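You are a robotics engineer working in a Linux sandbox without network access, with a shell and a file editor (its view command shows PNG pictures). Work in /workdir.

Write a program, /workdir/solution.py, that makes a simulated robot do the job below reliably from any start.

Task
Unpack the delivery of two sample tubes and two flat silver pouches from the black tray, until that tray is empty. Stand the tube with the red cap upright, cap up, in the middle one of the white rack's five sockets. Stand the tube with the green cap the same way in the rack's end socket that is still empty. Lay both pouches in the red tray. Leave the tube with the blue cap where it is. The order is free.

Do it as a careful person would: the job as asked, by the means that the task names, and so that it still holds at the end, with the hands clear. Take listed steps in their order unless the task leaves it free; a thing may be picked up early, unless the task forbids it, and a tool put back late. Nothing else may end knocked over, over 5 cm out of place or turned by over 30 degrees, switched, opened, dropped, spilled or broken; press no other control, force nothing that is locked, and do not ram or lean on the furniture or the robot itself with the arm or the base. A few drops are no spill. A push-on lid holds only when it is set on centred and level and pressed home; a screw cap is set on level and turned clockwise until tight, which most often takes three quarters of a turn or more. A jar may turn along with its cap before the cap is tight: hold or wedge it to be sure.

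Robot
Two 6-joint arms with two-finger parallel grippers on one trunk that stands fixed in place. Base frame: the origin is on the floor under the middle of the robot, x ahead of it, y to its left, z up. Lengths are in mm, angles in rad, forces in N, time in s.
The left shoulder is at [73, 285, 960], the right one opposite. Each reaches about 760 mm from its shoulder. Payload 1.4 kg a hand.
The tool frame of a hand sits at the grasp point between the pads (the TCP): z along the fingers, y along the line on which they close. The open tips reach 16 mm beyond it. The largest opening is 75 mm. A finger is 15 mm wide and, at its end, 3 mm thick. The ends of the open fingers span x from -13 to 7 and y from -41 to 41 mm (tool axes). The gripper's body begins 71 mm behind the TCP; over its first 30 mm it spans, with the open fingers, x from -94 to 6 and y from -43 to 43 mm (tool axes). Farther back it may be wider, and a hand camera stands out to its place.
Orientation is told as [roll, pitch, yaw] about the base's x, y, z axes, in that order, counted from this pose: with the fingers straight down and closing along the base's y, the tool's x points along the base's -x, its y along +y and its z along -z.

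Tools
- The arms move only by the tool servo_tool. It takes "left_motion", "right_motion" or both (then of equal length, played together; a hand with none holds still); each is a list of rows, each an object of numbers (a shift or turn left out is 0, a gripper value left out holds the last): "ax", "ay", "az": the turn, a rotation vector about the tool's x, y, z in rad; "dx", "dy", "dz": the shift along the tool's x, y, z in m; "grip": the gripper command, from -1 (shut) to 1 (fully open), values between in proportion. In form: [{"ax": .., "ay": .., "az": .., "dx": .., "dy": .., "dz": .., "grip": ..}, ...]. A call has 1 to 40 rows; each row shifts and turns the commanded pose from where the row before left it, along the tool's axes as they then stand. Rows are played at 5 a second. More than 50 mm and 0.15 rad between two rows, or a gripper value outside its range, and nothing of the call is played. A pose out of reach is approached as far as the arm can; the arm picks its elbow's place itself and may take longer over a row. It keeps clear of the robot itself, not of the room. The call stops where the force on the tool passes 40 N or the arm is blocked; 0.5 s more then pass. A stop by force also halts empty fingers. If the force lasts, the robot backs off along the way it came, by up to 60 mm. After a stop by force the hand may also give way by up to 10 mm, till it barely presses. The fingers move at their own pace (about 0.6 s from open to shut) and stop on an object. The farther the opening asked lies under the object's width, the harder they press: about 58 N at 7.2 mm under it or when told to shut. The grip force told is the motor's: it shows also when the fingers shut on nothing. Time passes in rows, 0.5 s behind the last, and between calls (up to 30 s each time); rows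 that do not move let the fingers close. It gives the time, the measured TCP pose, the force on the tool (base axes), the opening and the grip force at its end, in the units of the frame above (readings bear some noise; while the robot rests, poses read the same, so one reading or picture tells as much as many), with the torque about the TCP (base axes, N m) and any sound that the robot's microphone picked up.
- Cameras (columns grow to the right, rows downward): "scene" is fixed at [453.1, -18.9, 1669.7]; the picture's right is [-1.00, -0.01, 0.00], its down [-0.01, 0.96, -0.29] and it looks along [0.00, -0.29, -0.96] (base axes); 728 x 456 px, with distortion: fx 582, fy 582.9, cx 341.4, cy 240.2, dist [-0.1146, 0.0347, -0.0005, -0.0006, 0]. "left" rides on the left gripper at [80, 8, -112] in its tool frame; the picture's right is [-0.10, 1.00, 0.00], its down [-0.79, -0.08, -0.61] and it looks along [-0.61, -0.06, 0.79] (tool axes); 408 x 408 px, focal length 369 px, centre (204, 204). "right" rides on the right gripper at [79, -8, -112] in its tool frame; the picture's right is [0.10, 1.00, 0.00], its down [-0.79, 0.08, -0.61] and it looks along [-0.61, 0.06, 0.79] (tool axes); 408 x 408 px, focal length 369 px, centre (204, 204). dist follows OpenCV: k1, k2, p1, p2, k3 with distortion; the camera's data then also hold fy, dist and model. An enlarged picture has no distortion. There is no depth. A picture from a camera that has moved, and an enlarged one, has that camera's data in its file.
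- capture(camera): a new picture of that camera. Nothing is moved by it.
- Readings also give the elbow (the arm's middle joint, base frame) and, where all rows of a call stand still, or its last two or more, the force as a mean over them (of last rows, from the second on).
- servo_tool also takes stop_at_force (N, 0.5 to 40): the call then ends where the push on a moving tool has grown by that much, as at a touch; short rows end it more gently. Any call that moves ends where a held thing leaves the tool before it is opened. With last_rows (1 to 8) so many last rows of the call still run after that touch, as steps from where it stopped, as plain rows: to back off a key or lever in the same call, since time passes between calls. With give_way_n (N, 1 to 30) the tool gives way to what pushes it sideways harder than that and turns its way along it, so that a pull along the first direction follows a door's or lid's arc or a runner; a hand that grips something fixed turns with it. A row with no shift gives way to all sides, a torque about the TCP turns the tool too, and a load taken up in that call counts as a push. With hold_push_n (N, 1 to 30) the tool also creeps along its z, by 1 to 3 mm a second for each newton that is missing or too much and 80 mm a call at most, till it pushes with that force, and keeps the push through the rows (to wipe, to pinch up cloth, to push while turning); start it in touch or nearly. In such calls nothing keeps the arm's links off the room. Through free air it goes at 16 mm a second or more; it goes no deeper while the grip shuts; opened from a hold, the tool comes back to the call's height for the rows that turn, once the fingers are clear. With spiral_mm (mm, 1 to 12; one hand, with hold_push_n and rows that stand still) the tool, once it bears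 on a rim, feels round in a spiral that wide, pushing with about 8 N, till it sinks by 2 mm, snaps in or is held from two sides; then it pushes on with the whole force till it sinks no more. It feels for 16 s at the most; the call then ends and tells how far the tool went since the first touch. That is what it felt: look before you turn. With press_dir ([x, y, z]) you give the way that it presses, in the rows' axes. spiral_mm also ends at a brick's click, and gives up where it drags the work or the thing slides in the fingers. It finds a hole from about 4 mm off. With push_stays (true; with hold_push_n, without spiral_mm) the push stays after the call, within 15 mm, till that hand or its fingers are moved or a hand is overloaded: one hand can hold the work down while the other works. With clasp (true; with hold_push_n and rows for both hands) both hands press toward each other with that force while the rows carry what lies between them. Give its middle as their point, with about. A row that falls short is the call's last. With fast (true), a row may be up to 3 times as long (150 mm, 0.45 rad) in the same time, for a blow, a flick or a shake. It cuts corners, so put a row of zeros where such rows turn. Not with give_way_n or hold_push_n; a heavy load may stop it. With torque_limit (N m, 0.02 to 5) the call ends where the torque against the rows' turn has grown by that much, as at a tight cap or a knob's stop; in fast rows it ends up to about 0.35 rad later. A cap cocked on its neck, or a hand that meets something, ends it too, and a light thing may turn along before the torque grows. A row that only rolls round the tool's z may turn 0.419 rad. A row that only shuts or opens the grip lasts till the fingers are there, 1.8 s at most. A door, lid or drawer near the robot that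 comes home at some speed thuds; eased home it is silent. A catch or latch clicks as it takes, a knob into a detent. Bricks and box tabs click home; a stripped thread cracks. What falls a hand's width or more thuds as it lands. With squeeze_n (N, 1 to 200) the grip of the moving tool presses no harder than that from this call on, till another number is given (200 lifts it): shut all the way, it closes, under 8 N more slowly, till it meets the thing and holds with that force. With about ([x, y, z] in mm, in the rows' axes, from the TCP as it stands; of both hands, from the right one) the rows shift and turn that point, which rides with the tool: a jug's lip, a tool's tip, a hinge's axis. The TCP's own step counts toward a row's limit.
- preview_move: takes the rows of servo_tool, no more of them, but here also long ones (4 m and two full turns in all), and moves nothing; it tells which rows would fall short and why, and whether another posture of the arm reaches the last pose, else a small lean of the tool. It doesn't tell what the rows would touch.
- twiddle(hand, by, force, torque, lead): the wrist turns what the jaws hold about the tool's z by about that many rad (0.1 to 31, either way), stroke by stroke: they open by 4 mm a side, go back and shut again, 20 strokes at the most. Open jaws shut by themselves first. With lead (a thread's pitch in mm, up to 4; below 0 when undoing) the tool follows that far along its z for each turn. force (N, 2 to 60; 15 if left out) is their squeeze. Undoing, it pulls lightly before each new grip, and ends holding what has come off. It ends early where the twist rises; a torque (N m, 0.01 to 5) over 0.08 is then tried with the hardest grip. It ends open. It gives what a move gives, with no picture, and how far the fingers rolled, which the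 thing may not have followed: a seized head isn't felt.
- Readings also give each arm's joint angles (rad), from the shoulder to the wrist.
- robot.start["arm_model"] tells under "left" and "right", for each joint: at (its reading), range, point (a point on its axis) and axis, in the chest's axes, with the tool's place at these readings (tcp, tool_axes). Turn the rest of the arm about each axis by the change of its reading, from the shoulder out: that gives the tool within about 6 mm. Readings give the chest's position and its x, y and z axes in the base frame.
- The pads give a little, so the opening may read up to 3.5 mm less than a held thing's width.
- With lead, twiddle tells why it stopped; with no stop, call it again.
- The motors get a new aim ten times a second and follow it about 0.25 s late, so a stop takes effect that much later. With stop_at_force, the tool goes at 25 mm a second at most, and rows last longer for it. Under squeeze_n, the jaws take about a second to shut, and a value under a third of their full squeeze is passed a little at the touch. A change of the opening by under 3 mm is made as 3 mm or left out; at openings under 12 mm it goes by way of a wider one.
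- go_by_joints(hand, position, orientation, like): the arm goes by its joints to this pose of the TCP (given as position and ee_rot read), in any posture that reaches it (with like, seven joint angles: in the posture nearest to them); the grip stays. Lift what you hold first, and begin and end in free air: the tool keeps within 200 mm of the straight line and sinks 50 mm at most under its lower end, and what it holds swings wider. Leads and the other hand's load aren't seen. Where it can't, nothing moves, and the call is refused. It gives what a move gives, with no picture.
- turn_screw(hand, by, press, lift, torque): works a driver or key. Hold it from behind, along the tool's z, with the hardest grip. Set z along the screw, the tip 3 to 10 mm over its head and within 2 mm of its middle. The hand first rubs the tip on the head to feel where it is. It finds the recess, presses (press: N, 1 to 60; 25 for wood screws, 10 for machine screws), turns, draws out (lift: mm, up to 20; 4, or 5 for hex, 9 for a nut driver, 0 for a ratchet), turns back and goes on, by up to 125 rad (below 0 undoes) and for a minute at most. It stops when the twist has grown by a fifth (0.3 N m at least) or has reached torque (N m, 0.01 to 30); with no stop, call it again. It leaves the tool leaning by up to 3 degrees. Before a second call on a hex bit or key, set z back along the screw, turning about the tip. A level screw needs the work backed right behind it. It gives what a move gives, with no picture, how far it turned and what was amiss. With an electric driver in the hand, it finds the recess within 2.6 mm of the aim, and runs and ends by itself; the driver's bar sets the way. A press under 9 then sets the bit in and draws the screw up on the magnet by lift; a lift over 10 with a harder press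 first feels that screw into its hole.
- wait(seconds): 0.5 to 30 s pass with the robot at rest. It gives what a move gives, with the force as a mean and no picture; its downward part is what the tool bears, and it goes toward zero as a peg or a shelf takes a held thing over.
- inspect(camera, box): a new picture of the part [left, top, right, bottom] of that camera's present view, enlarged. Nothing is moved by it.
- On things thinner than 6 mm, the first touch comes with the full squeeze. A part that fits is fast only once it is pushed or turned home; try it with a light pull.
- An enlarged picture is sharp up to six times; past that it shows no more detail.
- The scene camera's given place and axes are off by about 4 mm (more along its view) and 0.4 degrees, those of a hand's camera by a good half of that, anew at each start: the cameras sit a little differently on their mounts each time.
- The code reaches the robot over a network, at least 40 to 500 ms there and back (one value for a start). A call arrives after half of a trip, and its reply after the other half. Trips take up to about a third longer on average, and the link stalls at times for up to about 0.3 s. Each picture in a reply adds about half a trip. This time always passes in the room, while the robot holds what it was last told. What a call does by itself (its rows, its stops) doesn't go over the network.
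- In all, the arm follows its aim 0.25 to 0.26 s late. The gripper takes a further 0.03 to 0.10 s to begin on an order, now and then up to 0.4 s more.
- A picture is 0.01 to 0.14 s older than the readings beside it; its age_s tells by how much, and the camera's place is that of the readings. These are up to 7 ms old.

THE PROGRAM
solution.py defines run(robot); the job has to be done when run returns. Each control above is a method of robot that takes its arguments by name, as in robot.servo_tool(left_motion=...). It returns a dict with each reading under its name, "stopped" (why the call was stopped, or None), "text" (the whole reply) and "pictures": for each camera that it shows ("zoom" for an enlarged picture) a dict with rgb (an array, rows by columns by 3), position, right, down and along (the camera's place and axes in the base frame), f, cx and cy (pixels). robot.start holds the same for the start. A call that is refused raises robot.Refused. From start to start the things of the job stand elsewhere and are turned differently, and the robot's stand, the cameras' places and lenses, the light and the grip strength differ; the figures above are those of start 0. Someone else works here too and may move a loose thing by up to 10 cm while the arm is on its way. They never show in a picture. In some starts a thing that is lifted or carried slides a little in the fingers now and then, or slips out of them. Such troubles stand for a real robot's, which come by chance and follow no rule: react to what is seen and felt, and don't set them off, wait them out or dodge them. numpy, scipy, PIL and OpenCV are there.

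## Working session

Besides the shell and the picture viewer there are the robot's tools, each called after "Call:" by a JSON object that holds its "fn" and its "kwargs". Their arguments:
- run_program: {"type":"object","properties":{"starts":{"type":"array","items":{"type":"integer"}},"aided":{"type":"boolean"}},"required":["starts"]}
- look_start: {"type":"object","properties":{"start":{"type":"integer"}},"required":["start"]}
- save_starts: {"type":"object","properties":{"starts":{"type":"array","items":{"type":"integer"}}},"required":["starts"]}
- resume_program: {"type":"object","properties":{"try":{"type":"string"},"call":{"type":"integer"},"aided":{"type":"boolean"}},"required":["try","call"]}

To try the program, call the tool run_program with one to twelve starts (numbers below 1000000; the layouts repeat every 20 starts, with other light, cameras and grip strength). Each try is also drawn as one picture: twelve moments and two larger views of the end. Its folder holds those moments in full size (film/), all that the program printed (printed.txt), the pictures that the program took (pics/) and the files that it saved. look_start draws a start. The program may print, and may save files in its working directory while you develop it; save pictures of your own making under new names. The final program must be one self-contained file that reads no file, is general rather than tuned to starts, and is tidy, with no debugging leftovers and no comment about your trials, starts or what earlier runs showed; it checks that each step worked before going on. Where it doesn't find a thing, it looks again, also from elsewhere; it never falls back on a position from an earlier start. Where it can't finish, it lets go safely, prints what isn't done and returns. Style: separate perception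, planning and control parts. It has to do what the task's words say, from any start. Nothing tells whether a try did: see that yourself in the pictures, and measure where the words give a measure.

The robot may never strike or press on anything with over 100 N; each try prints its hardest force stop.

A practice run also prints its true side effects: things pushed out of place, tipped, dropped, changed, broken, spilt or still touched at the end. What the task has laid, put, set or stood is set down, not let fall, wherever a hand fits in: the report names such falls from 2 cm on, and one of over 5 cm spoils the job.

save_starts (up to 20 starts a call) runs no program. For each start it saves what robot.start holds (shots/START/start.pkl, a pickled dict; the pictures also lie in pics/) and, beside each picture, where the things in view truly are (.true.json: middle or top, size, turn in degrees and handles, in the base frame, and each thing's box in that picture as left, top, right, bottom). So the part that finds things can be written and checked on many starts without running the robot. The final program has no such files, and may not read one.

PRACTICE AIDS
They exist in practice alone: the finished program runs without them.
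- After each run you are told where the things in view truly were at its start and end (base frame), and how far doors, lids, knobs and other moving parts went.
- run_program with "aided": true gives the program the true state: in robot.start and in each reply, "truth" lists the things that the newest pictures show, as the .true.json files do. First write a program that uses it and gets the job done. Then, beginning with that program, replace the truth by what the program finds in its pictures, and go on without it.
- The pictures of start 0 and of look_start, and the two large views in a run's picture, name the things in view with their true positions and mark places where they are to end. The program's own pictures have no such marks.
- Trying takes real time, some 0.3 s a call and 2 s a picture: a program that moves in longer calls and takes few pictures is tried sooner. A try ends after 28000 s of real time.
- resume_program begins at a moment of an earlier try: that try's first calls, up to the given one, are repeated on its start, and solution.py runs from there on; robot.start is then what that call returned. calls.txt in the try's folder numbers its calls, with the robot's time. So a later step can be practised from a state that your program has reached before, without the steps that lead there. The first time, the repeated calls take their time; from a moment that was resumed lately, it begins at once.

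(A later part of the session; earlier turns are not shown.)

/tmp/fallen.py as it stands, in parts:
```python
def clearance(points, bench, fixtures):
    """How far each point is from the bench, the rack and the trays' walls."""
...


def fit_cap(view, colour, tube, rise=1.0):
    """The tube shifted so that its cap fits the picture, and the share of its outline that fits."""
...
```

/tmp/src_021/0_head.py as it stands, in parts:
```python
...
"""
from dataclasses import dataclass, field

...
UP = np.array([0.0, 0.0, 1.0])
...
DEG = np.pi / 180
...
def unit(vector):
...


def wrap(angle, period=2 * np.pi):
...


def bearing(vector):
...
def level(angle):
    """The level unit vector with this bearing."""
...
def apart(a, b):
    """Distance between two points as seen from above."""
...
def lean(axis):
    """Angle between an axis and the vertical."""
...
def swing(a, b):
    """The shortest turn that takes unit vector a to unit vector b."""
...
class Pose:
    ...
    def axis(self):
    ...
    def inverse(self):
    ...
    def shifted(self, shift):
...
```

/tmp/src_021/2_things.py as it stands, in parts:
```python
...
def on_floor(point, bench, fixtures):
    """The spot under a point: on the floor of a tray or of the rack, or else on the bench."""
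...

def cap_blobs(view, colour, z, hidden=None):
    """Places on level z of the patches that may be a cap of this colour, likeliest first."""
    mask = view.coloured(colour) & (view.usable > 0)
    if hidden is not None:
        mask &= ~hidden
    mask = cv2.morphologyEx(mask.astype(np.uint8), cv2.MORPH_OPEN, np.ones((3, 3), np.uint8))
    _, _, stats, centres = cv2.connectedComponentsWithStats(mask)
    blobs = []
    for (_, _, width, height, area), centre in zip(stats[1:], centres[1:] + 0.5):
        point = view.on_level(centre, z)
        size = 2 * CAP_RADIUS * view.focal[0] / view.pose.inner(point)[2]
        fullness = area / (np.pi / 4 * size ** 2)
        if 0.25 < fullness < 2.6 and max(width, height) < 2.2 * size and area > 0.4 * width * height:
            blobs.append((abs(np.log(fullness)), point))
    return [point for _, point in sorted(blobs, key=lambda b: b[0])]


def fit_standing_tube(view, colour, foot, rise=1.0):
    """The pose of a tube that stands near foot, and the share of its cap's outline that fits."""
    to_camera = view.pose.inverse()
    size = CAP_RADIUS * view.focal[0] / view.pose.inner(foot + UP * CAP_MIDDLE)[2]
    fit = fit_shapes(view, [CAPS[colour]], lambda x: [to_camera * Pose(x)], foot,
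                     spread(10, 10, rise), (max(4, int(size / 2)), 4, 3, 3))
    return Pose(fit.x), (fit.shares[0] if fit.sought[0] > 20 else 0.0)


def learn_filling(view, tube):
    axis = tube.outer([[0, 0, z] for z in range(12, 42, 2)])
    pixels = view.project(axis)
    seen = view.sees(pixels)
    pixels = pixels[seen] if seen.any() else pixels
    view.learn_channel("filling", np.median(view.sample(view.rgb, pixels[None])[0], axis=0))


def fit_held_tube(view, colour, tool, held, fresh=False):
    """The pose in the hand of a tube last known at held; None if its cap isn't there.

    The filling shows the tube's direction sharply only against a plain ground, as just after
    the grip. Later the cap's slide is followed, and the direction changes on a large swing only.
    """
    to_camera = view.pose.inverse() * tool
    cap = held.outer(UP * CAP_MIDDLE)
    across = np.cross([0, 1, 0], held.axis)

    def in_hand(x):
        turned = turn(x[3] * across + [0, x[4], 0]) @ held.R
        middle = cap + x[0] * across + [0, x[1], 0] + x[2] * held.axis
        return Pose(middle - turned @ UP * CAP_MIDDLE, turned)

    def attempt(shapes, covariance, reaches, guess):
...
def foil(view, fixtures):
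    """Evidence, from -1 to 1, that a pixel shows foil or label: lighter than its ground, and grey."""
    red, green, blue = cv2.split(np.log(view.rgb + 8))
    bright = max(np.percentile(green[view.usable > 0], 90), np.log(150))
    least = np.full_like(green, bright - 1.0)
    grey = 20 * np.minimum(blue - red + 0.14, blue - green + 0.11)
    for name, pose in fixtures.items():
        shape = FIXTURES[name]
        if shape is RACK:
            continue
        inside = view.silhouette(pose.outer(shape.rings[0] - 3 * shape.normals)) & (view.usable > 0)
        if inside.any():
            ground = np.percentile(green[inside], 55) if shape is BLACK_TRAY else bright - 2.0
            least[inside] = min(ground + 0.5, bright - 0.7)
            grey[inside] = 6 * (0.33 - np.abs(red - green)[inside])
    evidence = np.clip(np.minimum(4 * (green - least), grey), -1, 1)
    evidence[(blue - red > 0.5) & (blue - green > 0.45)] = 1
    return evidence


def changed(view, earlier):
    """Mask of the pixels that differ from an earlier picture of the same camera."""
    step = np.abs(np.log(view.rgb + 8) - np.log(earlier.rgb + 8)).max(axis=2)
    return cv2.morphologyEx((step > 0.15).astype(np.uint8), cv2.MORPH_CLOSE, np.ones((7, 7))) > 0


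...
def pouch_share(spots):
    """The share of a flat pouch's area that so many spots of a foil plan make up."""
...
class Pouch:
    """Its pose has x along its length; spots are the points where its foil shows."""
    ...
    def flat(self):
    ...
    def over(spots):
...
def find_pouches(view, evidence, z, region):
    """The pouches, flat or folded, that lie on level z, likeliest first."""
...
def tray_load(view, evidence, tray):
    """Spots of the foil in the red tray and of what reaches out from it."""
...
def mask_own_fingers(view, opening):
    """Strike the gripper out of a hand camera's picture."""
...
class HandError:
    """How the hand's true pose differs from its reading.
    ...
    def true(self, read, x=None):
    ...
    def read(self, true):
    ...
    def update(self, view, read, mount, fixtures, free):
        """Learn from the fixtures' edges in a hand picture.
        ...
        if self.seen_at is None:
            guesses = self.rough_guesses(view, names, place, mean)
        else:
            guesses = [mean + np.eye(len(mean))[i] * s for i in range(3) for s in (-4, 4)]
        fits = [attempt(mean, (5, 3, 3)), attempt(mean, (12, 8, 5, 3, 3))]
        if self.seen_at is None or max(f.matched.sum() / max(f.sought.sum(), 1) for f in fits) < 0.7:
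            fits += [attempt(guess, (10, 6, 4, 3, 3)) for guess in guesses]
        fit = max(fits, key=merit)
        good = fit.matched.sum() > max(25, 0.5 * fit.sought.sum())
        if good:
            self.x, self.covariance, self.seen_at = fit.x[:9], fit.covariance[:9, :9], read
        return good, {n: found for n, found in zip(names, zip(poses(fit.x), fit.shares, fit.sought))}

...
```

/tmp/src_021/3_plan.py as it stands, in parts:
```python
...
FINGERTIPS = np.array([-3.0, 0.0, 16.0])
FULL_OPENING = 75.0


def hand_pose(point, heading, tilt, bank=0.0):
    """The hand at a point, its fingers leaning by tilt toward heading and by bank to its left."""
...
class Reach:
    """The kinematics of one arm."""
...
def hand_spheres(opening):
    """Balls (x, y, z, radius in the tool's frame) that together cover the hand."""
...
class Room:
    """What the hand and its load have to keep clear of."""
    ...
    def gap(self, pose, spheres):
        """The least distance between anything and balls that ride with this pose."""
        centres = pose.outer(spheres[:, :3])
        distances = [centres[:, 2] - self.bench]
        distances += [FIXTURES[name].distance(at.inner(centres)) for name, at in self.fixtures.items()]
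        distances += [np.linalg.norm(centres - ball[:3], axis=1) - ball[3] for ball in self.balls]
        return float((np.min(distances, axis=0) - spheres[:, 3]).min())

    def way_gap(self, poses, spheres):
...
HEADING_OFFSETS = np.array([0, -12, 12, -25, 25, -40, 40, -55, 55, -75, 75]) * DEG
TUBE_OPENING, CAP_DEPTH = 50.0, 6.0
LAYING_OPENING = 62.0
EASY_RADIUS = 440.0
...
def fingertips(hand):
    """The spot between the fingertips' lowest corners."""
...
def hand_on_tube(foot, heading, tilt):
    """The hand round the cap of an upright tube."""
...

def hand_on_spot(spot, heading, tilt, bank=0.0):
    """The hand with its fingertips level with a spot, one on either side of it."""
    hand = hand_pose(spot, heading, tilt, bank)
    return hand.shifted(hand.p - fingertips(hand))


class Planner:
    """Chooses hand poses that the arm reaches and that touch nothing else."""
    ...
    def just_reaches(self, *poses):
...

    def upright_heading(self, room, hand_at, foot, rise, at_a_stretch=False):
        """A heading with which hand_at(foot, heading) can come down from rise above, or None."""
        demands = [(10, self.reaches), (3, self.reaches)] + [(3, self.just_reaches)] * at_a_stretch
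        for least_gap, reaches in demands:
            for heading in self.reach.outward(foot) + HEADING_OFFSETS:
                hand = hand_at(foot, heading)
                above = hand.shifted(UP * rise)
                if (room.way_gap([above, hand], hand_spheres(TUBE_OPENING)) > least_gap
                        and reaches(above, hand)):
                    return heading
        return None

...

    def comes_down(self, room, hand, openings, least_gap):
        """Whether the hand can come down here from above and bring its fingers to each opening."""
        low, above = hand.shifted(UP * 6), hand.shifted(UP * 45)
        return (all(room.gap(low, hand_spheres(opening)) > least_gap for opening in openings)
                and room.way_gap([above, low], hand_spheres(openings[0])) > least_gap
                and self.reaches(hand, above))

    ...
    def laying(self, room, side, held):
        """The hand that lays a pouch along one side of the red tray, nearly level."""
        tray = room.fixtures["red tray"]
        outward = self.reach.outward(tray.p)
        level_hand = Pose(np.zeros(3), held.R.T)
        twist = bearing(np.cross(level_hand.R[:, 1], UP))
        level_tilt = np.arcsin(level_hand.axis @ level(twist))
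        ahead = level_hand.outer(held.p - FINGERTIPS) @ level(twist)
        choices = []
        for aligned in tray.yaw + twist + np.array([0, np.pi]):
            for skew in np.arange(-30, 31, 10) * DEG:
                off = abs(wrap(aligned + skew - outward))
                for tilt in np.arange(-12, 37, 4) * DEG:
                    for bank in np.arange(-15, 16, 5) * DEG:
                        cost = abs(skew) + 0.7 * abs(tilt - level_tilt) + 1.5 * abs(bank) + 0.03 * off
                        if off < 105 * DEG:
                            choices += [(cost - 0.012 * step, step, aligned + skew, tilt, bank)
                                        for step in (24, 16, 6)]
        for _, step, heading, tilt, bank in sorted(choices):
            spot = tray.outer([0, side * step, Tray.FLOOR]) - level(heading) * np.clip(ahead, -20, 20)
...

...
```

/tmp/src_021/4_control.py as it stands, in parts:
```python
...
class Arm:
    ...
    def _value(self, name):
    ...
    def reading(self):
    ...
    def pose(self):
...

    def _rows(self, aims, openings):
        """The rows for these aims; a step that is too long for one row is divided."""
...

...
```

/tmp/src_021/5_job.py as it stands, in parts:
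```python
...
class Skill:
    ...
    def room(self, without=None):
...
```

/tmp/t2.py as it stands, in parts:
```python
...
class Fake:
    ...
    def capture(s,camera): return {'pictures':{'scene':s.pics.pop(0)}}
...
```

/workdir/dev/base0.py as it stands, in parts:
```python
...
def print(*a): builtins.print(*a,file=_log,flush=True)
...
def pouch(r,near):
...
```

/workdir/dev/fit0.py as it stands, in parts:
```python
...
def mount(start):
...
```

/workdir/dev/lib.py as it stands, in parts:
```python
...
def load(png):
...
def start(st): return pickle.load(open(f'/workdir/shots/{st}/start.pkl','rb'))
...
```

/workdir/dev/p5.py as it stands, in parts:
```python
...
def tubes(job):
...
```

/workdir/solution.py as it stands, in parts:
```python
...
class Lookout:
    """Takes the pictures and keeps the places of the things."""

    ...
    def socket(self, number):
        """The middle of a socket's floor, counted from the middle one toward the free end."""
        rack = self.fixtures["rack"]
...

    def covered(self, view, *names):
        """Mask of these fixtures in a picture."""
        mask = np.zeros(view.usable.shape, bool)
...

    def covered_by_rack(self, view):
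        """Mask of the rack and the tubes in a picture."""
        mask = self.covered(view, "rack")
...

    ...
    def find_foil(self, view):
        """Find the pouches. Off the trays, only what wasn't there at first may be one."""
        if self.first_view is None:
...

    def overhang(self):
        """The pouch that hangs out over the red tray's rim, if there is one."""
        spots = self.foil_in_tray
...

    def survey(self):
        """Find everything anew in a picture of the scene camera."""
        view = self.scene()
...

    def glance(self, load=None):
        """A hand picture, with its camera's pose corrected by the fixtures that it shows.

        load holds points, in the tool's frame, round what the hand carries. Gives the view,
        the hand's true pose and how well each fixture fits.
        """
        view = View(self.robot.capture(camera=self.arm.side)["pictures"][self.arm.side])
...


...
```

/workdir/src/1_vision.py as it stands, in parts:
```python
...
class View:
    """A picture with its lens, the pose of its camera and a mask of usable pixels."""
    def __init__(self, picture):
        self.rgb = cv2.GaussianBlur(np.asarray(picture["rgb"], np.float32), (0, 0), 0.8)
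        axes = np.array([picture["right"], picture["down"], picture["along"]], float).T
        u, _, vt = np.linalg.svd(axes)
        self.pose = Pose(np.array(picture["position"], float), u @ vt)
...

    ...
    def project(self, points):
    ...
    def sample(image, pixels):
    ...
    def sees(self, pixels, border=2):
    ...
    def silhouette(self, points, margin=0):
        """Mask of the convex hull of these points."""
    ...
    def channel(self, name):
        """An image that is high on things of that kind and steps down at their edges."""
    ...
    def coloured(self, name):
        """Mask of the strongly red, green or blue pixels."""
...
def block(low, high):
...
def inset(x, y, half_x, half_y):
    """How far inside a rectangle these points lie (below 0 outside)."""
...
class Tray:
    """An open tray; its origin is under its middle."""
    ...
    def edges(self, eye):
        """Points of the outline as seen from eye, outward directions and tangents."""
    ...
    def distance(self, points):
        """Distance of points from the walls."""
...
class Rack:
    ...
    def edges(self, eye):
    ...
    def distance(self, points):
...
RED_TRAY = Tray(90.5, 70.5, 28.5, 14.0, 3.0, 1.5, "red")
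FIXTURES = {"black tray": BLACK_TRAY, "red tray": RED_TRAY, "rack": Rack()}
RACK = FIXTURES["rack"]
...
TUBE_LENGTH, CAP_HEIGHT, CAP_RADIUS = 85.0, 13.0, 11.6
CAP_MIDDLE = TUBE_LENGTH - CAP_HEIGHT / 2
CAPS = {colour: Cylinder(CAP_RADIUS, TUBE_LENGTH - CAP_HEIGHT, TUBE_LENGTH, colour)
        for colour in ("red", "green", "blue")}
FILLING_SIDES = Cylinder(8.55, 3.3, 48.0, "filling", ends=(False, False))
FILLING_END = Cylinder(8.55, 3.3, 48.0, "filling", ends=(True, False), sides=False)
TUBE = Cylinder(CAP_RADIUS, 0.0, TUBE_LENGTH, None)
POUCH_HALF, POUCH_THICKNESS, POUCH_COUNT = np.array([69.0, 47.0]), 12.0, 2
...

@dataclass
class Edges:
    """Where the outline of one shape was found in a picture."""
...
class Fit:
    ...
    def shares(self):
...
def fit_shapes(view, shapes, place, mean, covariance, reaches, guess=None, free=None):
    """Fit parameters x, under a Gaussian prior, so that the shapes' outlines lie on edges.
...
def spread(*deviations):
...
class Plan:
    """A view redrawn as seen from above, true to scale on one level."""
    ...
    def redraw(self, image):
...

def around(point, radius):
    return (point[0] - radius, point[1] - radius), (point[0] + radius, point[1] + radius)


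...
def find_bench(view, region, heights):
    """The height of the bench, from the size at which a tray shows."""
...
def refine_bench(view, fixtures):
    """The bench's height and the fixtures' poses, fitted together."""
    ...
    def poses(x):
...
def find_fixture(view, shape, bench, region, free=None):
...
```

```bash
cd /workdir; cp -r src /tmp/src_022; python3 - <<'E'
import re
def sub(path, old, new, n=1):
    s=open(path).read(); assert s.count(old)>=1, (path, old); assert n!=1 or s.count(old)==1, (path, old, s.count(old)); open(path,'w').write(s.replace(old,new))

sub('src/0_head.py','from dataclasses import','import itertools\nfrom dataclasses import')
sub('src/1_vision.py','''(0, 0), 0.8)
        axes''','''(0, 0), 0.8)
        self.log = np.log(self.rgb + 8)
        axes''')
sub('src/1_vision.py','''def around(point, radius):''','''def around(point, radius):''')

# ---- things ----
sub('src/2_things.py','''def cap_blobs(view''','''def clearance(points, bench, fixtures):
    """How far each point is from the bench, the rack and the trays' walls."""
    return np.min([points[:, 2] - bench]
                  + [FIXTURES[name].distance(pose.inner(points)) for name, pose in fixtures.items()], axis=0)


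def cap_of(tube):
    return tube.outer(UP * CAP_MIDDLE)


def tube_under(cap, axis):
    return Pose(cap - axis * CAP_MIDDLE, swing(UP, axis))


def cap_blobs(view''')
s=open('src/2_things.py').read()
a=s.index('def fit_standing_tube'); b=s.index('def learn_filling')
s=s[:a]+'''def fit_cap(view, colour, tube):
    """The tube shifted so that its cap fits the picture, and the share of the outline that fits."""
    to_camera = view.pose.inverse()
    size = CAP_RADIUS * view.focal[0] / view.pose.inner(cap_of(tube))[2]
    fit = fit_shapes(view, [CAPS[colour]], lambda x: [to_camera * Pose(x, tube.R)], tube.p,
                     spread(10, 10, 1), (max(4, int(size / 2)), 4, 3, 3))
    return Pose(fit.x, tube.R), (fit.shares[0] if fit.sought[0] > 20 else 0.0)


def crossing(eyes, points):
    """The point nearest to all the lines from eye to point, and its distance from the farthest."""
    rays = unit(points - eyes)
    across = np.eye(3) - rays[:, :, None] * rays[:, None, :]
    point = np.linalg.lstsq(across.sum(0), np.einsum("nij,nj->i", across, eyes), rcond=None)[0]
    return point, np.linalg.norm(np.einsum("nij,nj->ni", across, point - eyes), axis=1).max()


def locate_cap(views, blobs):
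    """The middle of a cap, from the blobs of each view; None if no two views agree."""
    seen = [(view.pose.p, points) for view, points in zip(views, blobs) if points]
    for count in range(len(seen), 1, -1):
        point, miss = min((crossing(np.array([eye for eye, _ in chosen]), np.array(points))
                           for chosen in itertools.combinations(seen, count)
                           for points in itertools.product(*[points for _, points in chosen])),
                          key=lambda found: found[1])
        if miss < 9:
            return point
    return None


def outline_steps(view, image, shape, pose, width):
    """The image's steps from outside to inside along a shape's outline; 0 where that isn't seen."""
    points, outward, _ = shape.edges(pose.inner(view.pose.p))
    pixels = view.project(pose.outer([points - width * outward, points + width * outward]))
    inner, outer = view.sample(image, pixels) if len(points) else np.zeros((2, 0, 3))
    return (np.clip(inner - outer, -0.4, 0.4).T * view.sees(pixels).all(0)).T


def likeness(view, colour, tube):
    """How much a picture looks like a tube in this pose."""
    cap = outline_steps(view, view.channel(colour), CAPS[colour], tube, 1.5)
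    parts = [*np.split(outline_steps(view, view.log, FILLING_SIDES, tube, 3.0), 2),
             outline_steps(view, view.log, FILLING_END, tube, 2.0)]
    left, right, end = (np.linalg.norm(part.sum(0)) / max(len(part), 1) for part in parts)
    return 6 * cap.mean() + 2 * min(left, right) + 0.3 * (left + right) + 0.5 * end


def fit_resting_tube(views, colour, cap, bench, fixtures):
    """The tube that fits the views best, of those with this cap that stand or rest on something."""
    lowest = on_floor(cap, bench, fixtures) + UP * CAP_RADIUS
    if cap[2] < lowest[2] + 14:
        cap = lowest
    axes = [np.cos(rise) * level(angle) + np.sin(rise) * UP for rise in np.arange(-30, 71, 6) * DEG
            for angle in np.linspace(0, 2 * np.pi, int(72 * np.cos(rise)), endpoint=False)]
    body = np.arange(10, CAP_MIDDLE, 10)[:, None]
    for _ in range(2):
        resting = [axis for axis in axes if 5 < clearance(cap - body * axis, bench, fixtures).min() < 17]
        tube = max((tube_under(cap, axis) for axis in resting + [UP]),
                   key=lambda t: sum(likeness(view, colour, t) for view in views))
        fits = [fit_cap(view, colour, tube) for view in views]
        cap = np.median([cap_of(fitted) for fitted, share in fits if share > 0.4] + [cap], axis=0)
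    return tube_under(cap, tube.axis)


def between_pads(held):
    """The pose that shutting fingers give a tube: midway between the pads and flat on them."""
    return tube_under(cap_of(held) * [1, 0, 1], unit(held.axis * [1, 0, 1]))


'''+s[b:]
s=s.replace("cap = held.outer(UP * CAP_MIDDLE)","cap = cap_of(held)")
s=s.replace("cv2.split(np.log(view.rgb + 8))","cv2.split(view.log)").replace("np.abs(np.log(view.rgb + 8) - np.log(earlier.rgb + 8))","np.abs(view.log - earlier.log)")
open('src/2_things.py','w').write(s)
E
cat > /tmp/t8.py <<'E'
exec(open('/workdir/dev/lib.py').read())
def note(*a,**k): pass
data=pickle.load(open('/tmp/fallen.pkl','rb')); out=[]
for d in data:
    t=d['truth']; c=np.array(t['centre'])+d['off']; views=d['views']
    for v in views: v.log=np.log(v.rgb+8)
    for colour in ('red','green'):
        sg=[cap_blobs(v,colour,d['bench']+45, v.silhouette(d['fixtures']['red tray'].outer(RED_TRAY.hull),3) if colour=='red' else None)[:3] for v in views]
        cap=locate_cap(views,sg)
        if cap is None or np.linalg.norm(cap-c)>50: continue
        t0=time.time()
        best=fit_resting_tube(views,colour,cap,d['bench'],d['fixtures'])
        e=best.outer(UP*42.5)-c
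        out.append(f"{d['s']}.{d['k']}:{np.linalg.norm(e):.0f}/{lean(best.axis)/DEG-t['tilt']:.0f}")
        d['tube']=best; d['colour']=colour
print(' '.join(out),round(time.time()-t0,1))
pickle.dump([{k:d[k] for k in ('s','k','tube','colour','bench','fixtures','truth')} for d in data if 'tube' in d],open('/tmp/fallen_poses.pkl','wb'))
E
python3 /tmp/t8.py; python3 - <<'E'
import pickle,numpy as np
c=pickle.load(open('/workdir/runs/019_start26/calls.pkl','rb'))
s=c[0][2]; print([k for k in s]); print(s['arm_model']['right']['range'])
E
```

```text
0.0:2/0 0.1:4/-0 1.0:4/-0 1.1:4/6 2.0:3/0 2.1:12/-0 3.0:0/0 3.1:1/0 4.0:2/-0 4.1:19/30 5.0:1/3 5.1:5/6 6.0:2/-1 6.1:5/6 7.0:2/-0 7.1:8/12 8.0:1/-0 8.1:2/0 9.0:3/-0 9.1:4/-3 10.0:6/6 10.1:5/6 15.0:1/-0 15.1:3/-0 1.0
['stopped', 'text', 'clock', 'left_position', 'left_ee_rot', 'left_wrist_force', 'left_torque', 'left_gripper_width', 'left_grasp_force', 'left_joint angles', 'left_elbow', 'right_position', 'right_ee_rot', 'right_wrist_force', 'right_torque', 'right_gripper_width', 'right_grasp_force', 'right_joint angles', 'right_elbow', 'chest position', 'chest axes', 'truth', 'pictures', 'arm_model']
[[-2.58309, 3.01942], [-1.53589, 2.05949], [0.0, 0.0], [0.03491, 3.05433], [-1.53589, 1.53589], [0.03491, 3.10669], [-2.05949, 2.05949]]
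```

```bash
cd /workdir; grep -h "tubes=" runs/019_start*/log.txt | sed 's/.*pouches=//' | sed 's/ z\[[^]]*\]//g' | awk '{print}' | cut -c1-150 | grep -v "foil=0.00" | head -40; cat > src/2z_lookout.py <<'E'


class Lookout:
    """Takes the pictures and keeps the places of the things."""

    def __init__(self, robot, arm):
        self.robot, self.arm = robot, arm
        self.mount = arm.reading.inverse() * View(robot.start["pictures"][arm.side]).pose
        x, y, z = arm.reach.shoulder
        self.region = (x + 200, y - 600), (x + 820, y + 450)
        self.heights = z + np.arange(-300, -40, 30)
        self.bench = self.free_end = None
        self.fixtures, self.tubes, self.sightings, self.pouches = {}, {}, {}, []
        self.no_caps = []
        self.first_view = self.first_covered = None
        self.loads = [np.zeros((0, 3))]

    def socket(self, number):
        """The middle of a socket's floor, counted from the middle one toward the free end."""
        rack = self.fixtures["rack"]
        side = np.sign(rack.R[:, 0] @ self.free_end)
        return rack.outer([side * number * RACK.PITCH, 0, RACK.FLOOR])

    def depth_in(self, name, point):
        """How far inside a fixture's outline a point lies (below 0 outside)."""
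        if name not in self.fixtures:
            return -np.inf
        return inset(*self.fixtures[name].inner(point).T[:2], *FIXTURES[name].half)

    def covered(self, view, *names):
        """Mask of these fixtures in a picture."""
        mask = np.zeros(view.usable.shape, bool)
        for name in names:
            if name in self.fixtures:
                mask |= view.silhouette(self.fixtures[name].outer(FIXTURES[name].hull), 3)
        return mask

    def covered_by_rack(self, view):
        """Mask of the rack and the tubes in a picture."""
        mask = self.covered(view, "rack")
        for tube in self.tubes.values():
            mask |= view.silhouette(tube.outer(TUBE.hull), 3)
        return mask

    def scene(self):
        return View(self.robot.capture(camera="scene")["pictures"]["scene"])

    def find_fixtures(self, view, names):
        for name in names:
            pose = find_fixture(view, FIXTURES[name], self.bench, self.region)
            if pose:
                self.fixtures[name] = pose

    def red_tray_moved(self):
        """Whether the scene camera shows a new patch of red beside the red tray's place."""
        view, tray = self.scene(), self.fixtures["red tray"]
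        known = cv2.dilate(self.first_view.coloured("red").astype(np.uint8), np.ones((5, 5))) > 0
        new = view.coloured("red") & ~(known | self.covered(view, "red tray") | self.covered_by_rack(view))
        plan = Plan(view, self.bench + RED_TRAY.height, around(tray.p, RED_TRAY.radius + 100), 2.5)
        note("new red", (plan.redraw(new)[plan.seen] > 0.5).sum() * plan.step ** 2)
        return (plan.redraw(new)[plan.seen] > 0.5).sum() * plan.step ** 2 > 600

    def caps(self, view, colour, height):
        """Where, this high over the bench, a picture may show a cap near the black tray or the rack."""
        hidden = self.covered(view, "red tray") if colour == "red" else None
        return [cap for cap in cap_blobs(view, colour, self.bench + height, hidden)
                if max(self.depth_in("black tray", cap), self.depth_in("rack", cap)) > -150
                and all(apart(cap, place) > 3 for place in self.no_caps)][:3]

    def find_tubes(self, view, colours):
        """Keep what may be these tubes' caps, and the poses of the tubes that seem to stand."""
        for colour in colours:
            caps = self.caps(view, colour, Tray.FLOOR + CAP_MIDDLE)
            if caps:
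                self.sightings[colour] = view, caps
            for cap in caps:
                tube, share = fit_cap(view, colour, Pose(on_floor(cap, self.bench, self.fixtures)))
                note("   cap", colour, tube=tube.p, share=share)
                if share > 0.6:
                    self.tubes[colour] = tube
                    break
        if self.free_end is None and "blue" in self.tubes and self.depth_in("rack", self.tubes["blue"].p) > 0:
            self.free_end = unit(self.fixtures["rack"].p - self.tubes["blue"].p)

    def refind_tube(self, view, colour, least_share):
        """A known tube's pose renewed from a close view; None if it isn't there."""
        known = self.tubes[colour]
        cap = cap_of(known)
        for place in self.caps(view, colour, cap[2] - self.bench):
            tube, share = fit_cap(view, colour, known.shifted(place - cap))
            note("   cap", colour, tube=tube.p, share=share)
            if share > least_share and apart(tube.p, known.p) < 12:
                return tube
        return None

    def locate_tube(self, views, colour):
        """A tube's pose, standing or not, from views taken from different places; or None."""
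        cap = locate_cap(views, [self.caps(view, colour, TUBE_LENGTH / 2) for view in views])
        if cap is None:
            return None
        tube = fit_resting_tube(views, colour, cap, self.bench, self.fixtures)
        if lean(tube.axis) > MOST_LEAN:
            return tube
        tube, floor = tube_under(cap_of(tube), UP), on_floor(cap_of(tube), self.bench, self.fixtures)
        return Pose(floor) if abs(tube.p[2] - floor[2]) < 8 else tube

    @property
    def arrivals(self):
        """How often the foil in the red tray has grown by a pouch."""
        return len(self.loads) - 1

    def find_foil(self, view):
        """Find the pouches. Off the trays, only what wasn't there at first may be one."""
        arm = view.silhouette(self.arm.outline())
        if self.first_view is None:
            self.first_view, self.first_covered = view, self.covered(view, *FIXTURES) | arm
        corners = [pose.outer(FIXTURES[name].hull) for name, pose in self.fixtures.items()]
        nearby = view.silhouette(np.vstack(corners), 35)
        new = changed(view, self.first_view) & nearby & ~self.first_covered & ~arm
        allowed = (new | self.covered(view, "black tray", "red tray")) & ~self.covered_by_rack(view)
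        evidence = np.where(allowed, foil(view, self.fixtures), -1)
        if "red tray" in self.fixtures:
            tray = self.fixtures["red tray"]
            spots = tray_load(view, evidence, tray)
            if pouch_share(spots) < pouch_share(self.loads[-1]) + 0.08:
                self.loads.pop()
            self.loads.append(tray.inner(spots))
            evidence[view.silhouette(spots, 3) | self.covered(view, "red tray")] = -1
        pouches = find_pouches(view, evidence, self.bench + POUCH_THICKNESS, self.region)
        self.pouches = [p for p in pouches if self.depth_in("black tray", p.pose.p) > -20]
        strays = [p for p in pouches if p not in self.pouches]
        self.pouches += strays[:max(POUCH_COUNT - self.arrivals - len(self.pouches), 0)]

    def overhang(self):
        """The pouch that hangs out over the red tray's rim, if there is one."""
        load = self.loads[-1]
        outside = load[inset(load[:, 0], load[:, 1], *RED_TRAY.half) < 0]
        if pouch_share(outside) < 0.1 or "red tray" not in self.fixtures:
            return None
        return Pouch.over(self.fixtures["red tray"].outer(load[np.linalg.norm(load - outside.mean(0), axis=1) < 95]))

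    def recall_arrival(self):
        """The pouch that came into the red tray last; it no longer counts as there."""
        load = self.loads.pop()
        distances = np.linalg.norm(load[:, None] - self.loads[-1], axis=2)
        return Pouch.over(self.fixtures["red tray"].outer(load[(distances > 2).all(axis=1)]))

    def survey(self):
        """Find everything anew in a picture of the scene camera."""
        view = self.scene()
        first = self.bench is None
        self.fixtures, self.tubes, self.sightings, self.pouches = {}, {}, {}, []
        if first:
            self.bench = find_bench(view, self.region, self.heights)
            if self.bench is None:
                return
        self.find_fixtures(view, FIXTURES)
        if first and self.fixtures:
            self.bench, self.fixtures = refine_bench(view, self.fixtures)
        self.find_tubes(view, CAPS)
        if self.fixtures:
            self.find_foil(view)
        note("survey", bench=self.bench, fixtures=self.fixtures)
        note("      ", tubes={c: t.p for c, t in self.tubes.items()}, pouches=[(p.pose, pouch_share(p.spots)) for p in self.pouches], foil=[pouch_share(l) for l in self.loads], out=pouch_share(self.loads[-1][inset(*self.loads[-1].T[:2], *RED_TRAY.half) < 0]))

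    def fill_in(self, view):
        """Add what a hand picture shows of the things that are missing."""
        self.find_fixtures(view, [name for name in FIXTURES if name not in self.fixtures])
        self.find_tubes(view, [colour for colour in CAPS if colour not in self.tubes])
        if not self.pouches and self.arrivals < POUCH_COUNT:
            allowed = self.covered(view, "black tray") & ~self.covered_by_rack(view)
            self.pouches = find_pouches(view, np.where(allowed, foil(view, self.fixtures), -1),
                                        self.bench + POUCH_THICKNESS, self.region)

    def glance(self, load=None):
        """A hand picture, with its camera's pose corrected by the fixtures that it shows.

        load holds points, in the tool's frame, round what the hand carries. Gives the view,
        the hand's true pose and how well each fixture fits.
        """
        view = View(self.robot.capture(camera=self.arm.side)["pictures"][self.arm.side])
        mask_own_fingers(view, self.arm.opening)
        read = view.pose * self.mount.inverse()
        view.pose = self.arm.error.true(read) * self.mount
        clear = np.ones(view.usable.shape, bool)
        for tube in self.tubes.values():
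            clear &= ~view.silhouette(tube.outer(TUBE.hull), 4)
        if load is not None:
            clear &= ~view.silhouette(self.arm.error.true(read).outer(load), 4)
        free = {n: clear if n == "rack" else clear & ~self.covered(view, "rack") for n in self.fixtures}
        seen = self.arm.error.update(view, read, self.mount, self.fixtures, free) if self.fixtures else {}
        view.pose = self.arm.error.true(read) * self.mount
        note("glance", good=self.arm.error.seen_at is read, x=self.arm.error.x[:6], r=self.arm.error.x[6:] / DEG, seen={n: (round(s[1], 2), int(s[2])) for n, s in seen.items()})
        return view, self.arm.error.true(read), seen


E
python3 - <<'E'
def sub(path, old, new, n=1):
    s=open(path).read(); assert s.count(old)>=1, (path, old); assert n!=1 or s.count(old)==1, (path, old, s.count(old)); open(path,'w').write(s.replace(old,new))
p='/workdir/src/2_things.py'
sub(p,'''        good = fit.matched.sum() > max(25, 0.5 * fit.sought.sum())
        if good:''','''        if fit.matched.sum() > max(25, 0.5 * fit.sought.sum()):''')
sub(p,'return good, {n: found for n, found in zip(names, zip(poses(fit.x), fit.shares, fit.sought))}','return dict(zip(names, zip(poses(fit.x), fit.shares, fit.sought)))')
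sub(p,'@dataclass\nclass Pouch','@dataclass(eq=False)\nclass Pouch')
sub('/workdir/src/1_vision.py','CAP_MIDDLE = TUBE_LENGTH - CAP_HEIGHT / 2\n','CAP_MIDDLE = TUBE_LENGTH - CAP_HEIGHT / 2\nMOST_LEAN = 20 * DEG\n')
sub('/workdir/src/4_control.py','''    def _rows(self''','''    def outline(self):
        """Points round the hand and the forearm."""
        middles = np.vstack([self.pose.outer(hand_spheres(self.opening)[:, :3]), self._value("elbow")])
        return (middles[:, None] + block([-50] * 3, [50] * 3)).reshape(-1, 3)

    def _rows(self''')

p='/workdir/src/3_plan.py'
sub(p,'''        distances = [centres[:, 2] - self.bench]
        distances += [FIXTURES[name].distance(at.inner(centres)) for name, at in self.fixtures.items()]
''','''        distances = [clearance(centres, self.bench, self.fixtures)]
''')
sub(p,'''FULL_OPENING = 75.0
''','''IN_FULL_VIEW = np.array([-30.0, 0.0, 113.0])
FULL_OPENING = 75.0
''')
sub(p,'''TUBE_OPENING, CAP_DEPTH''','''CROSSWISE_OFFSETS = np.array([-90, 90, -102, 102]) * DEG
STEEPEST_SLANT = 62 * DEG
TUBE_OPENING, CAP_DEPTH''')
sub(p,'''def hand_on_spot(''','''def hand_for_level(held, spot, heading):
    """The hand that holds its tube level, lying with its middle on this spot."""
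    hand = hand_pose(spot, heading, wrap(np.arctan2(-held.axis[2], held.axis[0]), np.pi))
    return hand.shifted(spot + UP * CAP_RADIUS - (hand * held).outer(UP * TUBE_LENGTH / 2))


def hand_on_spot(''')
s=open(p).read()
a=s.index('    def upright_heading'); b=s.index('    def comes_down')
s=s[:a]+'''    def viewing(self, room, point, offset):
        """The hand whose camera looks at a point, turned by offset from the outward direction."""
        for tilt in np.arange(8, 50, 8) * DEG:
            hand = hand_pose(point, self.reach.outward(point) + offset, tilt)
            hand = hand.shifted(-hand.R @ IN_FULL_VIEW)
            hand = hand.shifted(UP * max(room.bench + 110 - fingertips(hand)[2], 0))
            if self.reaches(hand):
                return hand
        return None

    def heading_for(self, room, hand_at, place, rise, offsets=HEADING_OFFSETS, at_a_stretch=False):
        """A heading with which hand_at(place, heading) can come down from rise above, or None."""
        demands = [(10, self.reaches), (3, self.reaches)] + [(3, self.just_reaches)] * at_a_stretch
        for least_gap, reaches in demands:
            for heading in self.reach.outward(place) + offsets:
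                hand = hand_at(place, heading)
                above = hand.shifted(UP * rise)
                if (room.way_gap([above, hand], hand_spheres(TUBE_OPENING)) > least_gap
                        and reaches(above, hand)):
                    return heading
        return None

    def standing_grasp(self, room, foot, goal):
        """Heading and tilt with which a standing tube can be taken and stood at goal."""
        for tilt in np.arange(16, 47, 3) * DEG:
            def hand_at(place, heading):
                return hand_on_tube(place, heading, tilt)
            if self.heading_for(room, hand_at, goal, 55) is not None:
                heading = self.heading_for(room, hand_at, foot, 55)
                if heading is not None:
                    return heading, tilt
        return None

    def fallen_grasp(self, room, tube):
        """The hand round a tube that lies or leans, and its opening; or None.

        Best is a grip on the cap that slants toward the foot: with that the tube can be stood up.
        Next to a wall one finger may have to wedge in beside the tube.
        """
        underside = bearing(tube.R.T @ -UP)
        slants = np.arange(30, 131, 10) * DEG
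        choices = []
        for roll, slant in itertools.product(np.arange(0, 360, 10) * DEG, np.r_[slants, -slants]):
            axes = tube.R @ hand_pose(UP, underside + roll, slant).R
            if lean(-axes[:, 2]) > 46 * DEG or abs(axes[2, 1]) > 0.52:
                continue
            for along, (opening, aside) in itertools.product(
                    (CAP_MIDDLE, 58, 42, 26, 10), ((46, 0), (34, 0), (34, -7), (34, 7))):
                balls, point = hand_spheres(opening), tube.outer(UP * along)
                hand = Pose(point + axes @ [-FINGERTIPS[0], aside, 0], axes)
                lowest = (hand.outer(balls[:, :3])[:, 2] - balls[:, 3]).min()
                depth = min(CAP_DEPTH, (room.on_floor(point)[2] - lowest) / axes[2, 2])
                hand = hand.shifted(hand.axis * depth)
                gap = min(room.gap(hand.shifted(UP * 6), balls), 4)
                stands_up = along == CAP_MIDDLE and abs(slant) < STEEPEST_SLANT
                cost = (0.3 * abs(slant) if stands_up else 1.5) + 0.5 * lean(-hand.axis) + abs(axes[2, 1])
                cost += 0.03 * (abs(aside) - opening - depth) - 0.25 * gap
                if depth > -12 and gap > -10:
                    choices.append((cost, gap, opening, hand))
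        for _, gap, opening, hand in sorted(choices, key=lambda choice: choice[0]):
            if self.comes_down(room, hand, [opening], gap - 2) and self.just_reaches(hand.shifted(UP * 60)):
                note("fallen grasp", gap=gap, opening=opening, hand=hand, held=hand.inverse() * tube)
                return hand, opening
        return None

    def resting_place(self, room, held, pouches):
        """How to set a held tube on a free part of the black tray's floor; or None.

        It is stood up if the grip allows that, and else laid crosswise, where a better grip is
        to be had. Gives the function for the hand, the spot and the heading.
        """
        ways = [(hand_for_level, CROSSWISE_OFFSETS, 50)]
        if lean(-held.axis) < STEEPEST_SLANT + 8 * DEG:
            ways.insert(0, (hand_for_upright, np.r_[HEADING_OFFSETS, CROSSWISE_OFFSETS], 28))
        tray, steps = room.fixtures["black tray"], np.arange(-100, 101, 25)
        spots = sorted((tray.outer([x, y, Tray.FLOOR]) for x in steps for y in steps),
                       key=lambda spot: abs(apart(spot, self.reach.shoulder) - EASY_RADIUS))
        for hand_for, offsets, margin in ways:
            free = [spot for spot in spots
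                    if all(inset(*pouch.pose.inner(spot)[:2], *POUCH_HALF) < -margin for pouch in pouches)
                    and room.gap(Pose(spot), np.array([[0, 0, 70, 0]])) > margin + 17]
            for spot in free[:20]:
                heading = self.heading_for(room, lambda place, h: hand_for(held, place, h), spot, 45, offsets)
                if heading is not None:
                    return hand_for, spot, heading
        return None

'''+s[b:]
s=s.replace("for step in (24, 16, 6)","for step in (22, 14, 6)")
open(p,'w').write(s)
E
cat > /tmp/t9.py <<'E'
exec(open('/workdir/dev/lib.py').read())
def note(*a,**k): pass
data=pickle.load(open('/tmp/fallen_poses.pkl','rb'))
for d in data:
    st=start(d['s']); pl=Planner(Reach(st,'right'),HandError()); room=Room(d['bench'],d['fixtures'],[])
    tube=d['tube']
    if lean(tube.axis)<MOST_LEAN: continue
    t0=time.time(); g=pl.fallen_grasp(room,tube); t1=time.time()
    bt=d['fixtures']['black tray']
    print(d['s'],d['k'],'cap',bt.inner(cap_of(tube)).round(),'foot',bt.inner(tube.p).round(),'r',round(apart(cap_of(tube),pl.reach.shoulder)),end=' ')
    if g is None: print('NONE',round(t1-t0,1)); continue
    hand,op=g; held=hand.inverse()*tube
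    print('op',op,'gap %.1f'%room.gap(hand.shifted(UP*6),hand_spheres(op)),'lean %.0f bank %.0f'%(lean(-hand.axis)/DEG,np.arcsin(hand.R[2,1])/DEG),'cap in hand',cap_of(held).round(),'slant %.0f'%(np.arctan2(-held.axis[0],-held.axis[2])/DEG),end=' ')
    pouches=[Pouch(bt*Pose.flat(x,-50,12,0.3),np.zeros((0,3))) for x in (-65,65)]
    r=pl.resting_place(room,between_pads(held),pouches)
    print(r and (r[0].__name__[9:], bt.inner(r[1]).round()[:2], round((r[2]-pl.reach.outward(r[1]))/DEG)), round(t1-t0,1), round(time.time()-t1,1))
E
python3 /tmp/t9.py
```

```text
((<[ 549.9 -597.6  753.4] yaw-84.0>, 1.06)) foil=0.45 out=0.00
((<[ 297.1 -613.5  753.4] yaw101.4>, 0.16)) foil=0.76 out=0.00
((<[ 301.9 -621.4  753.4] yaw116.1>, 0.26)) foil=0.76 out=0.00
((<[ 301.4 -620.1  753.4] yaw100.4>, 0.20)) foil=0.76 out=0.00
((<[ 302.7 -622.3  753.4] yaw103.0>, 0.21)) foil=0.76 out=0.00
((<[ 303.6 -622.9  753.4] yaw98.9>, 0.20)) foil=0.76 out=0.00
((<[ 303.1 -621.1  753.4] yaw98.8>, 0.19)) foil=0.76 out=0.00
((<[ 304.3 -624.5  753.4] yaw100.7>, 0.21)) foil=0.76 out=0.00
((<[ 560.1 -502.6  747. ] yaw-84.0>, 1.07)) foil=0.90 out=0.00
() foil=1.07 out=0.00
((<[ 557.5 -550.1  752.9] yaw-84.0>, 1.03)) foil=0.61 out=0.00
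() foil=1.07 out=0.00
((<[ 612.4 -502.6  740.7] yaw-84.0>, 1.07)) foil=0.49 out=0.00
() foil=0.81 out=0.00
((<[ 544.9 -592.4  745.6] yaw-84.0>, 1.04)) foil=0.47 out=0.00
() foil=0.89 out=0.00
((<[ 554.8 -602.6  748.3] yaw-84.0>, 1.04)) foil=0.53 out=0.00
() foil=1.09 out=0.00
0 1 cap [  6. 231.  55.] foot [ -1. 153.  55.] r 494 op 46 gap 9.2 lean 0 bank -0 cap in hand [-72.  -0.  -6.] slant 90 None 0.3 0.0
1 0 cap [ 35. 163.  12.] foot [-43. 156.  12.] r 519 op 34 gap 3.1 lean 10 bank -0 cap in hand [-70.   7.  17.] slant 100 ('level', array([-50.,  75.]), -90) 0.3 0.0
1 1 cap [-74. 125.  16.] foot [  4. 128.  24.] r 409 op 34 gap 2.2 lean 37 bank 10 cap in hand [-3.  7. 11.] slant -60 ('upright', array([-50.,  75.]), -102) 0.2 0.1
2 1 cap [-54.  24.  16.] foot [-28.  98.  16.] r 420 op 46 gap 10.0 lean 30 bank -0 cap in hand [-3.  0.  6.] slant 60 ('upright', array([-25.,  50.]), 0) 0.2 0.0
4 0 cap [-89.  41.  16.] foot [-18.  75.  16.] r 425 op 46 gap 10.0 lean 30 bank -0 cap in hand [-3. -0.  6.] slant -60 ('upright', array([-50., 100.]), -102) 0.2 0.0
4 1 cap [157. 162.  12.] foot [ 89. 162.  51.] r 640 NONE 7.8
5 0 cap [-37. 138.  75.] foot [-37. 177.   7.] r 403 op 46 gap 30.9 lean 0 bank 0 cap in hand [-3. -0. -6.] slant 30 ('upright', array([-25.,  50.]), 0) 0.3 0.0
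5 1 cap [111. 164.  12.] foot [ 33. 156.  20.] r 548 op 34 gap 5.0 lean 17 bank 10 cap in hand [-67.   7.  26.] slant 110 None 0.2 0.0
6 0 cap [-124.   74.   16.] foot [-79.  10.  16.] r 346 op 46 gap 10.0 lean 0 bank 0 cap in hand [50.  0.  4.] slant -90 ('level', array([-25.,  75.]), -90) 0.2 0.0
6 1 cap [-1. 20. 15.] foot [21. 95. 24.] r 480 op 46 gap 10.0 lean 4 bank -0 cap in hand [-70.  -0.  10.] slant 100 None 0.3 0.0
7 0 cap [-12.  82.  16.] foot [-32. 153.  40.] r 431 op 46 gap 10.9 lean 2 bank 0 cap in hand [-37.   0.   6.] slant 110 None 0.2 0.0
7 1 cap [144. 186.  12.] foot [ 72. 165.  36.] r 583 op 34 gap 6.0 lean 34 bank -28 cap in hand [-3.  7. 11.] slant 130 ('level', array([ 0., 75.]), 90) 1.7 0.0
8 0 cap [-150.  162.   12.] foot [-71. 162.  12.] r 278 op 46 gap 2.6 lean 41 bank 10 cap in hand [-3.  0. 12.] slant -50 ('upright', array([  0., 100.]), -102) 0.3 0.1
9 0 cap [-88.  93.  16.] foot [-12. 113.  16.] r 397 op 46 gap 10.0 lean 30 bank 0 cap in hand [-3. -0.  6.] slant -60 ('upright', array([-50.,  75.]), -102) 0.2 0.1
9 1 cap [ 52. 134.  72.] foot [ 52. 173.   4.] r 532 op 46 gap 26.3 lean 10 bank -10 cap in hand [-3. -0. -6.] slant -30 ('upright', array([-50.,  75.]), -90) 0.3 0.1
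10 0 cap [122.  17.  16.] foot [83. 85. 24.] r 598 op 46 gap 10.0 lean 24 bank -0 cap in hand [-62.   0.  32.] slant 120 None 0.3 0.0
10 1 cap [38. 84. 16.] foot [107. 121.  24.] r 496 op 46 gap 10.0 lean 36 bank 0 cap in hand [-3. -0.  6.] slant -60 ('upright', array([-25.,  75.]), -102) 0.2 0.1
15 0 cap [-149.  161.   12.] foot [-71. 162.  12.] r 280 op 46 gap 1.9 lean 41 bank -10 cap in hand [-3.  0. 12.] slant -50 ('upright', array([-0., 50.]), -102) 0.3 0.1
15 1 cap [177. 168.  12.] foot [100. 154.  12.] r 606 op 46 gap 6.0 lean 30 bank -0 cap in hand [-21.   0.  16.] slant 120 ('level', array([-0., 75.]), -90) 0.7 0.0
```

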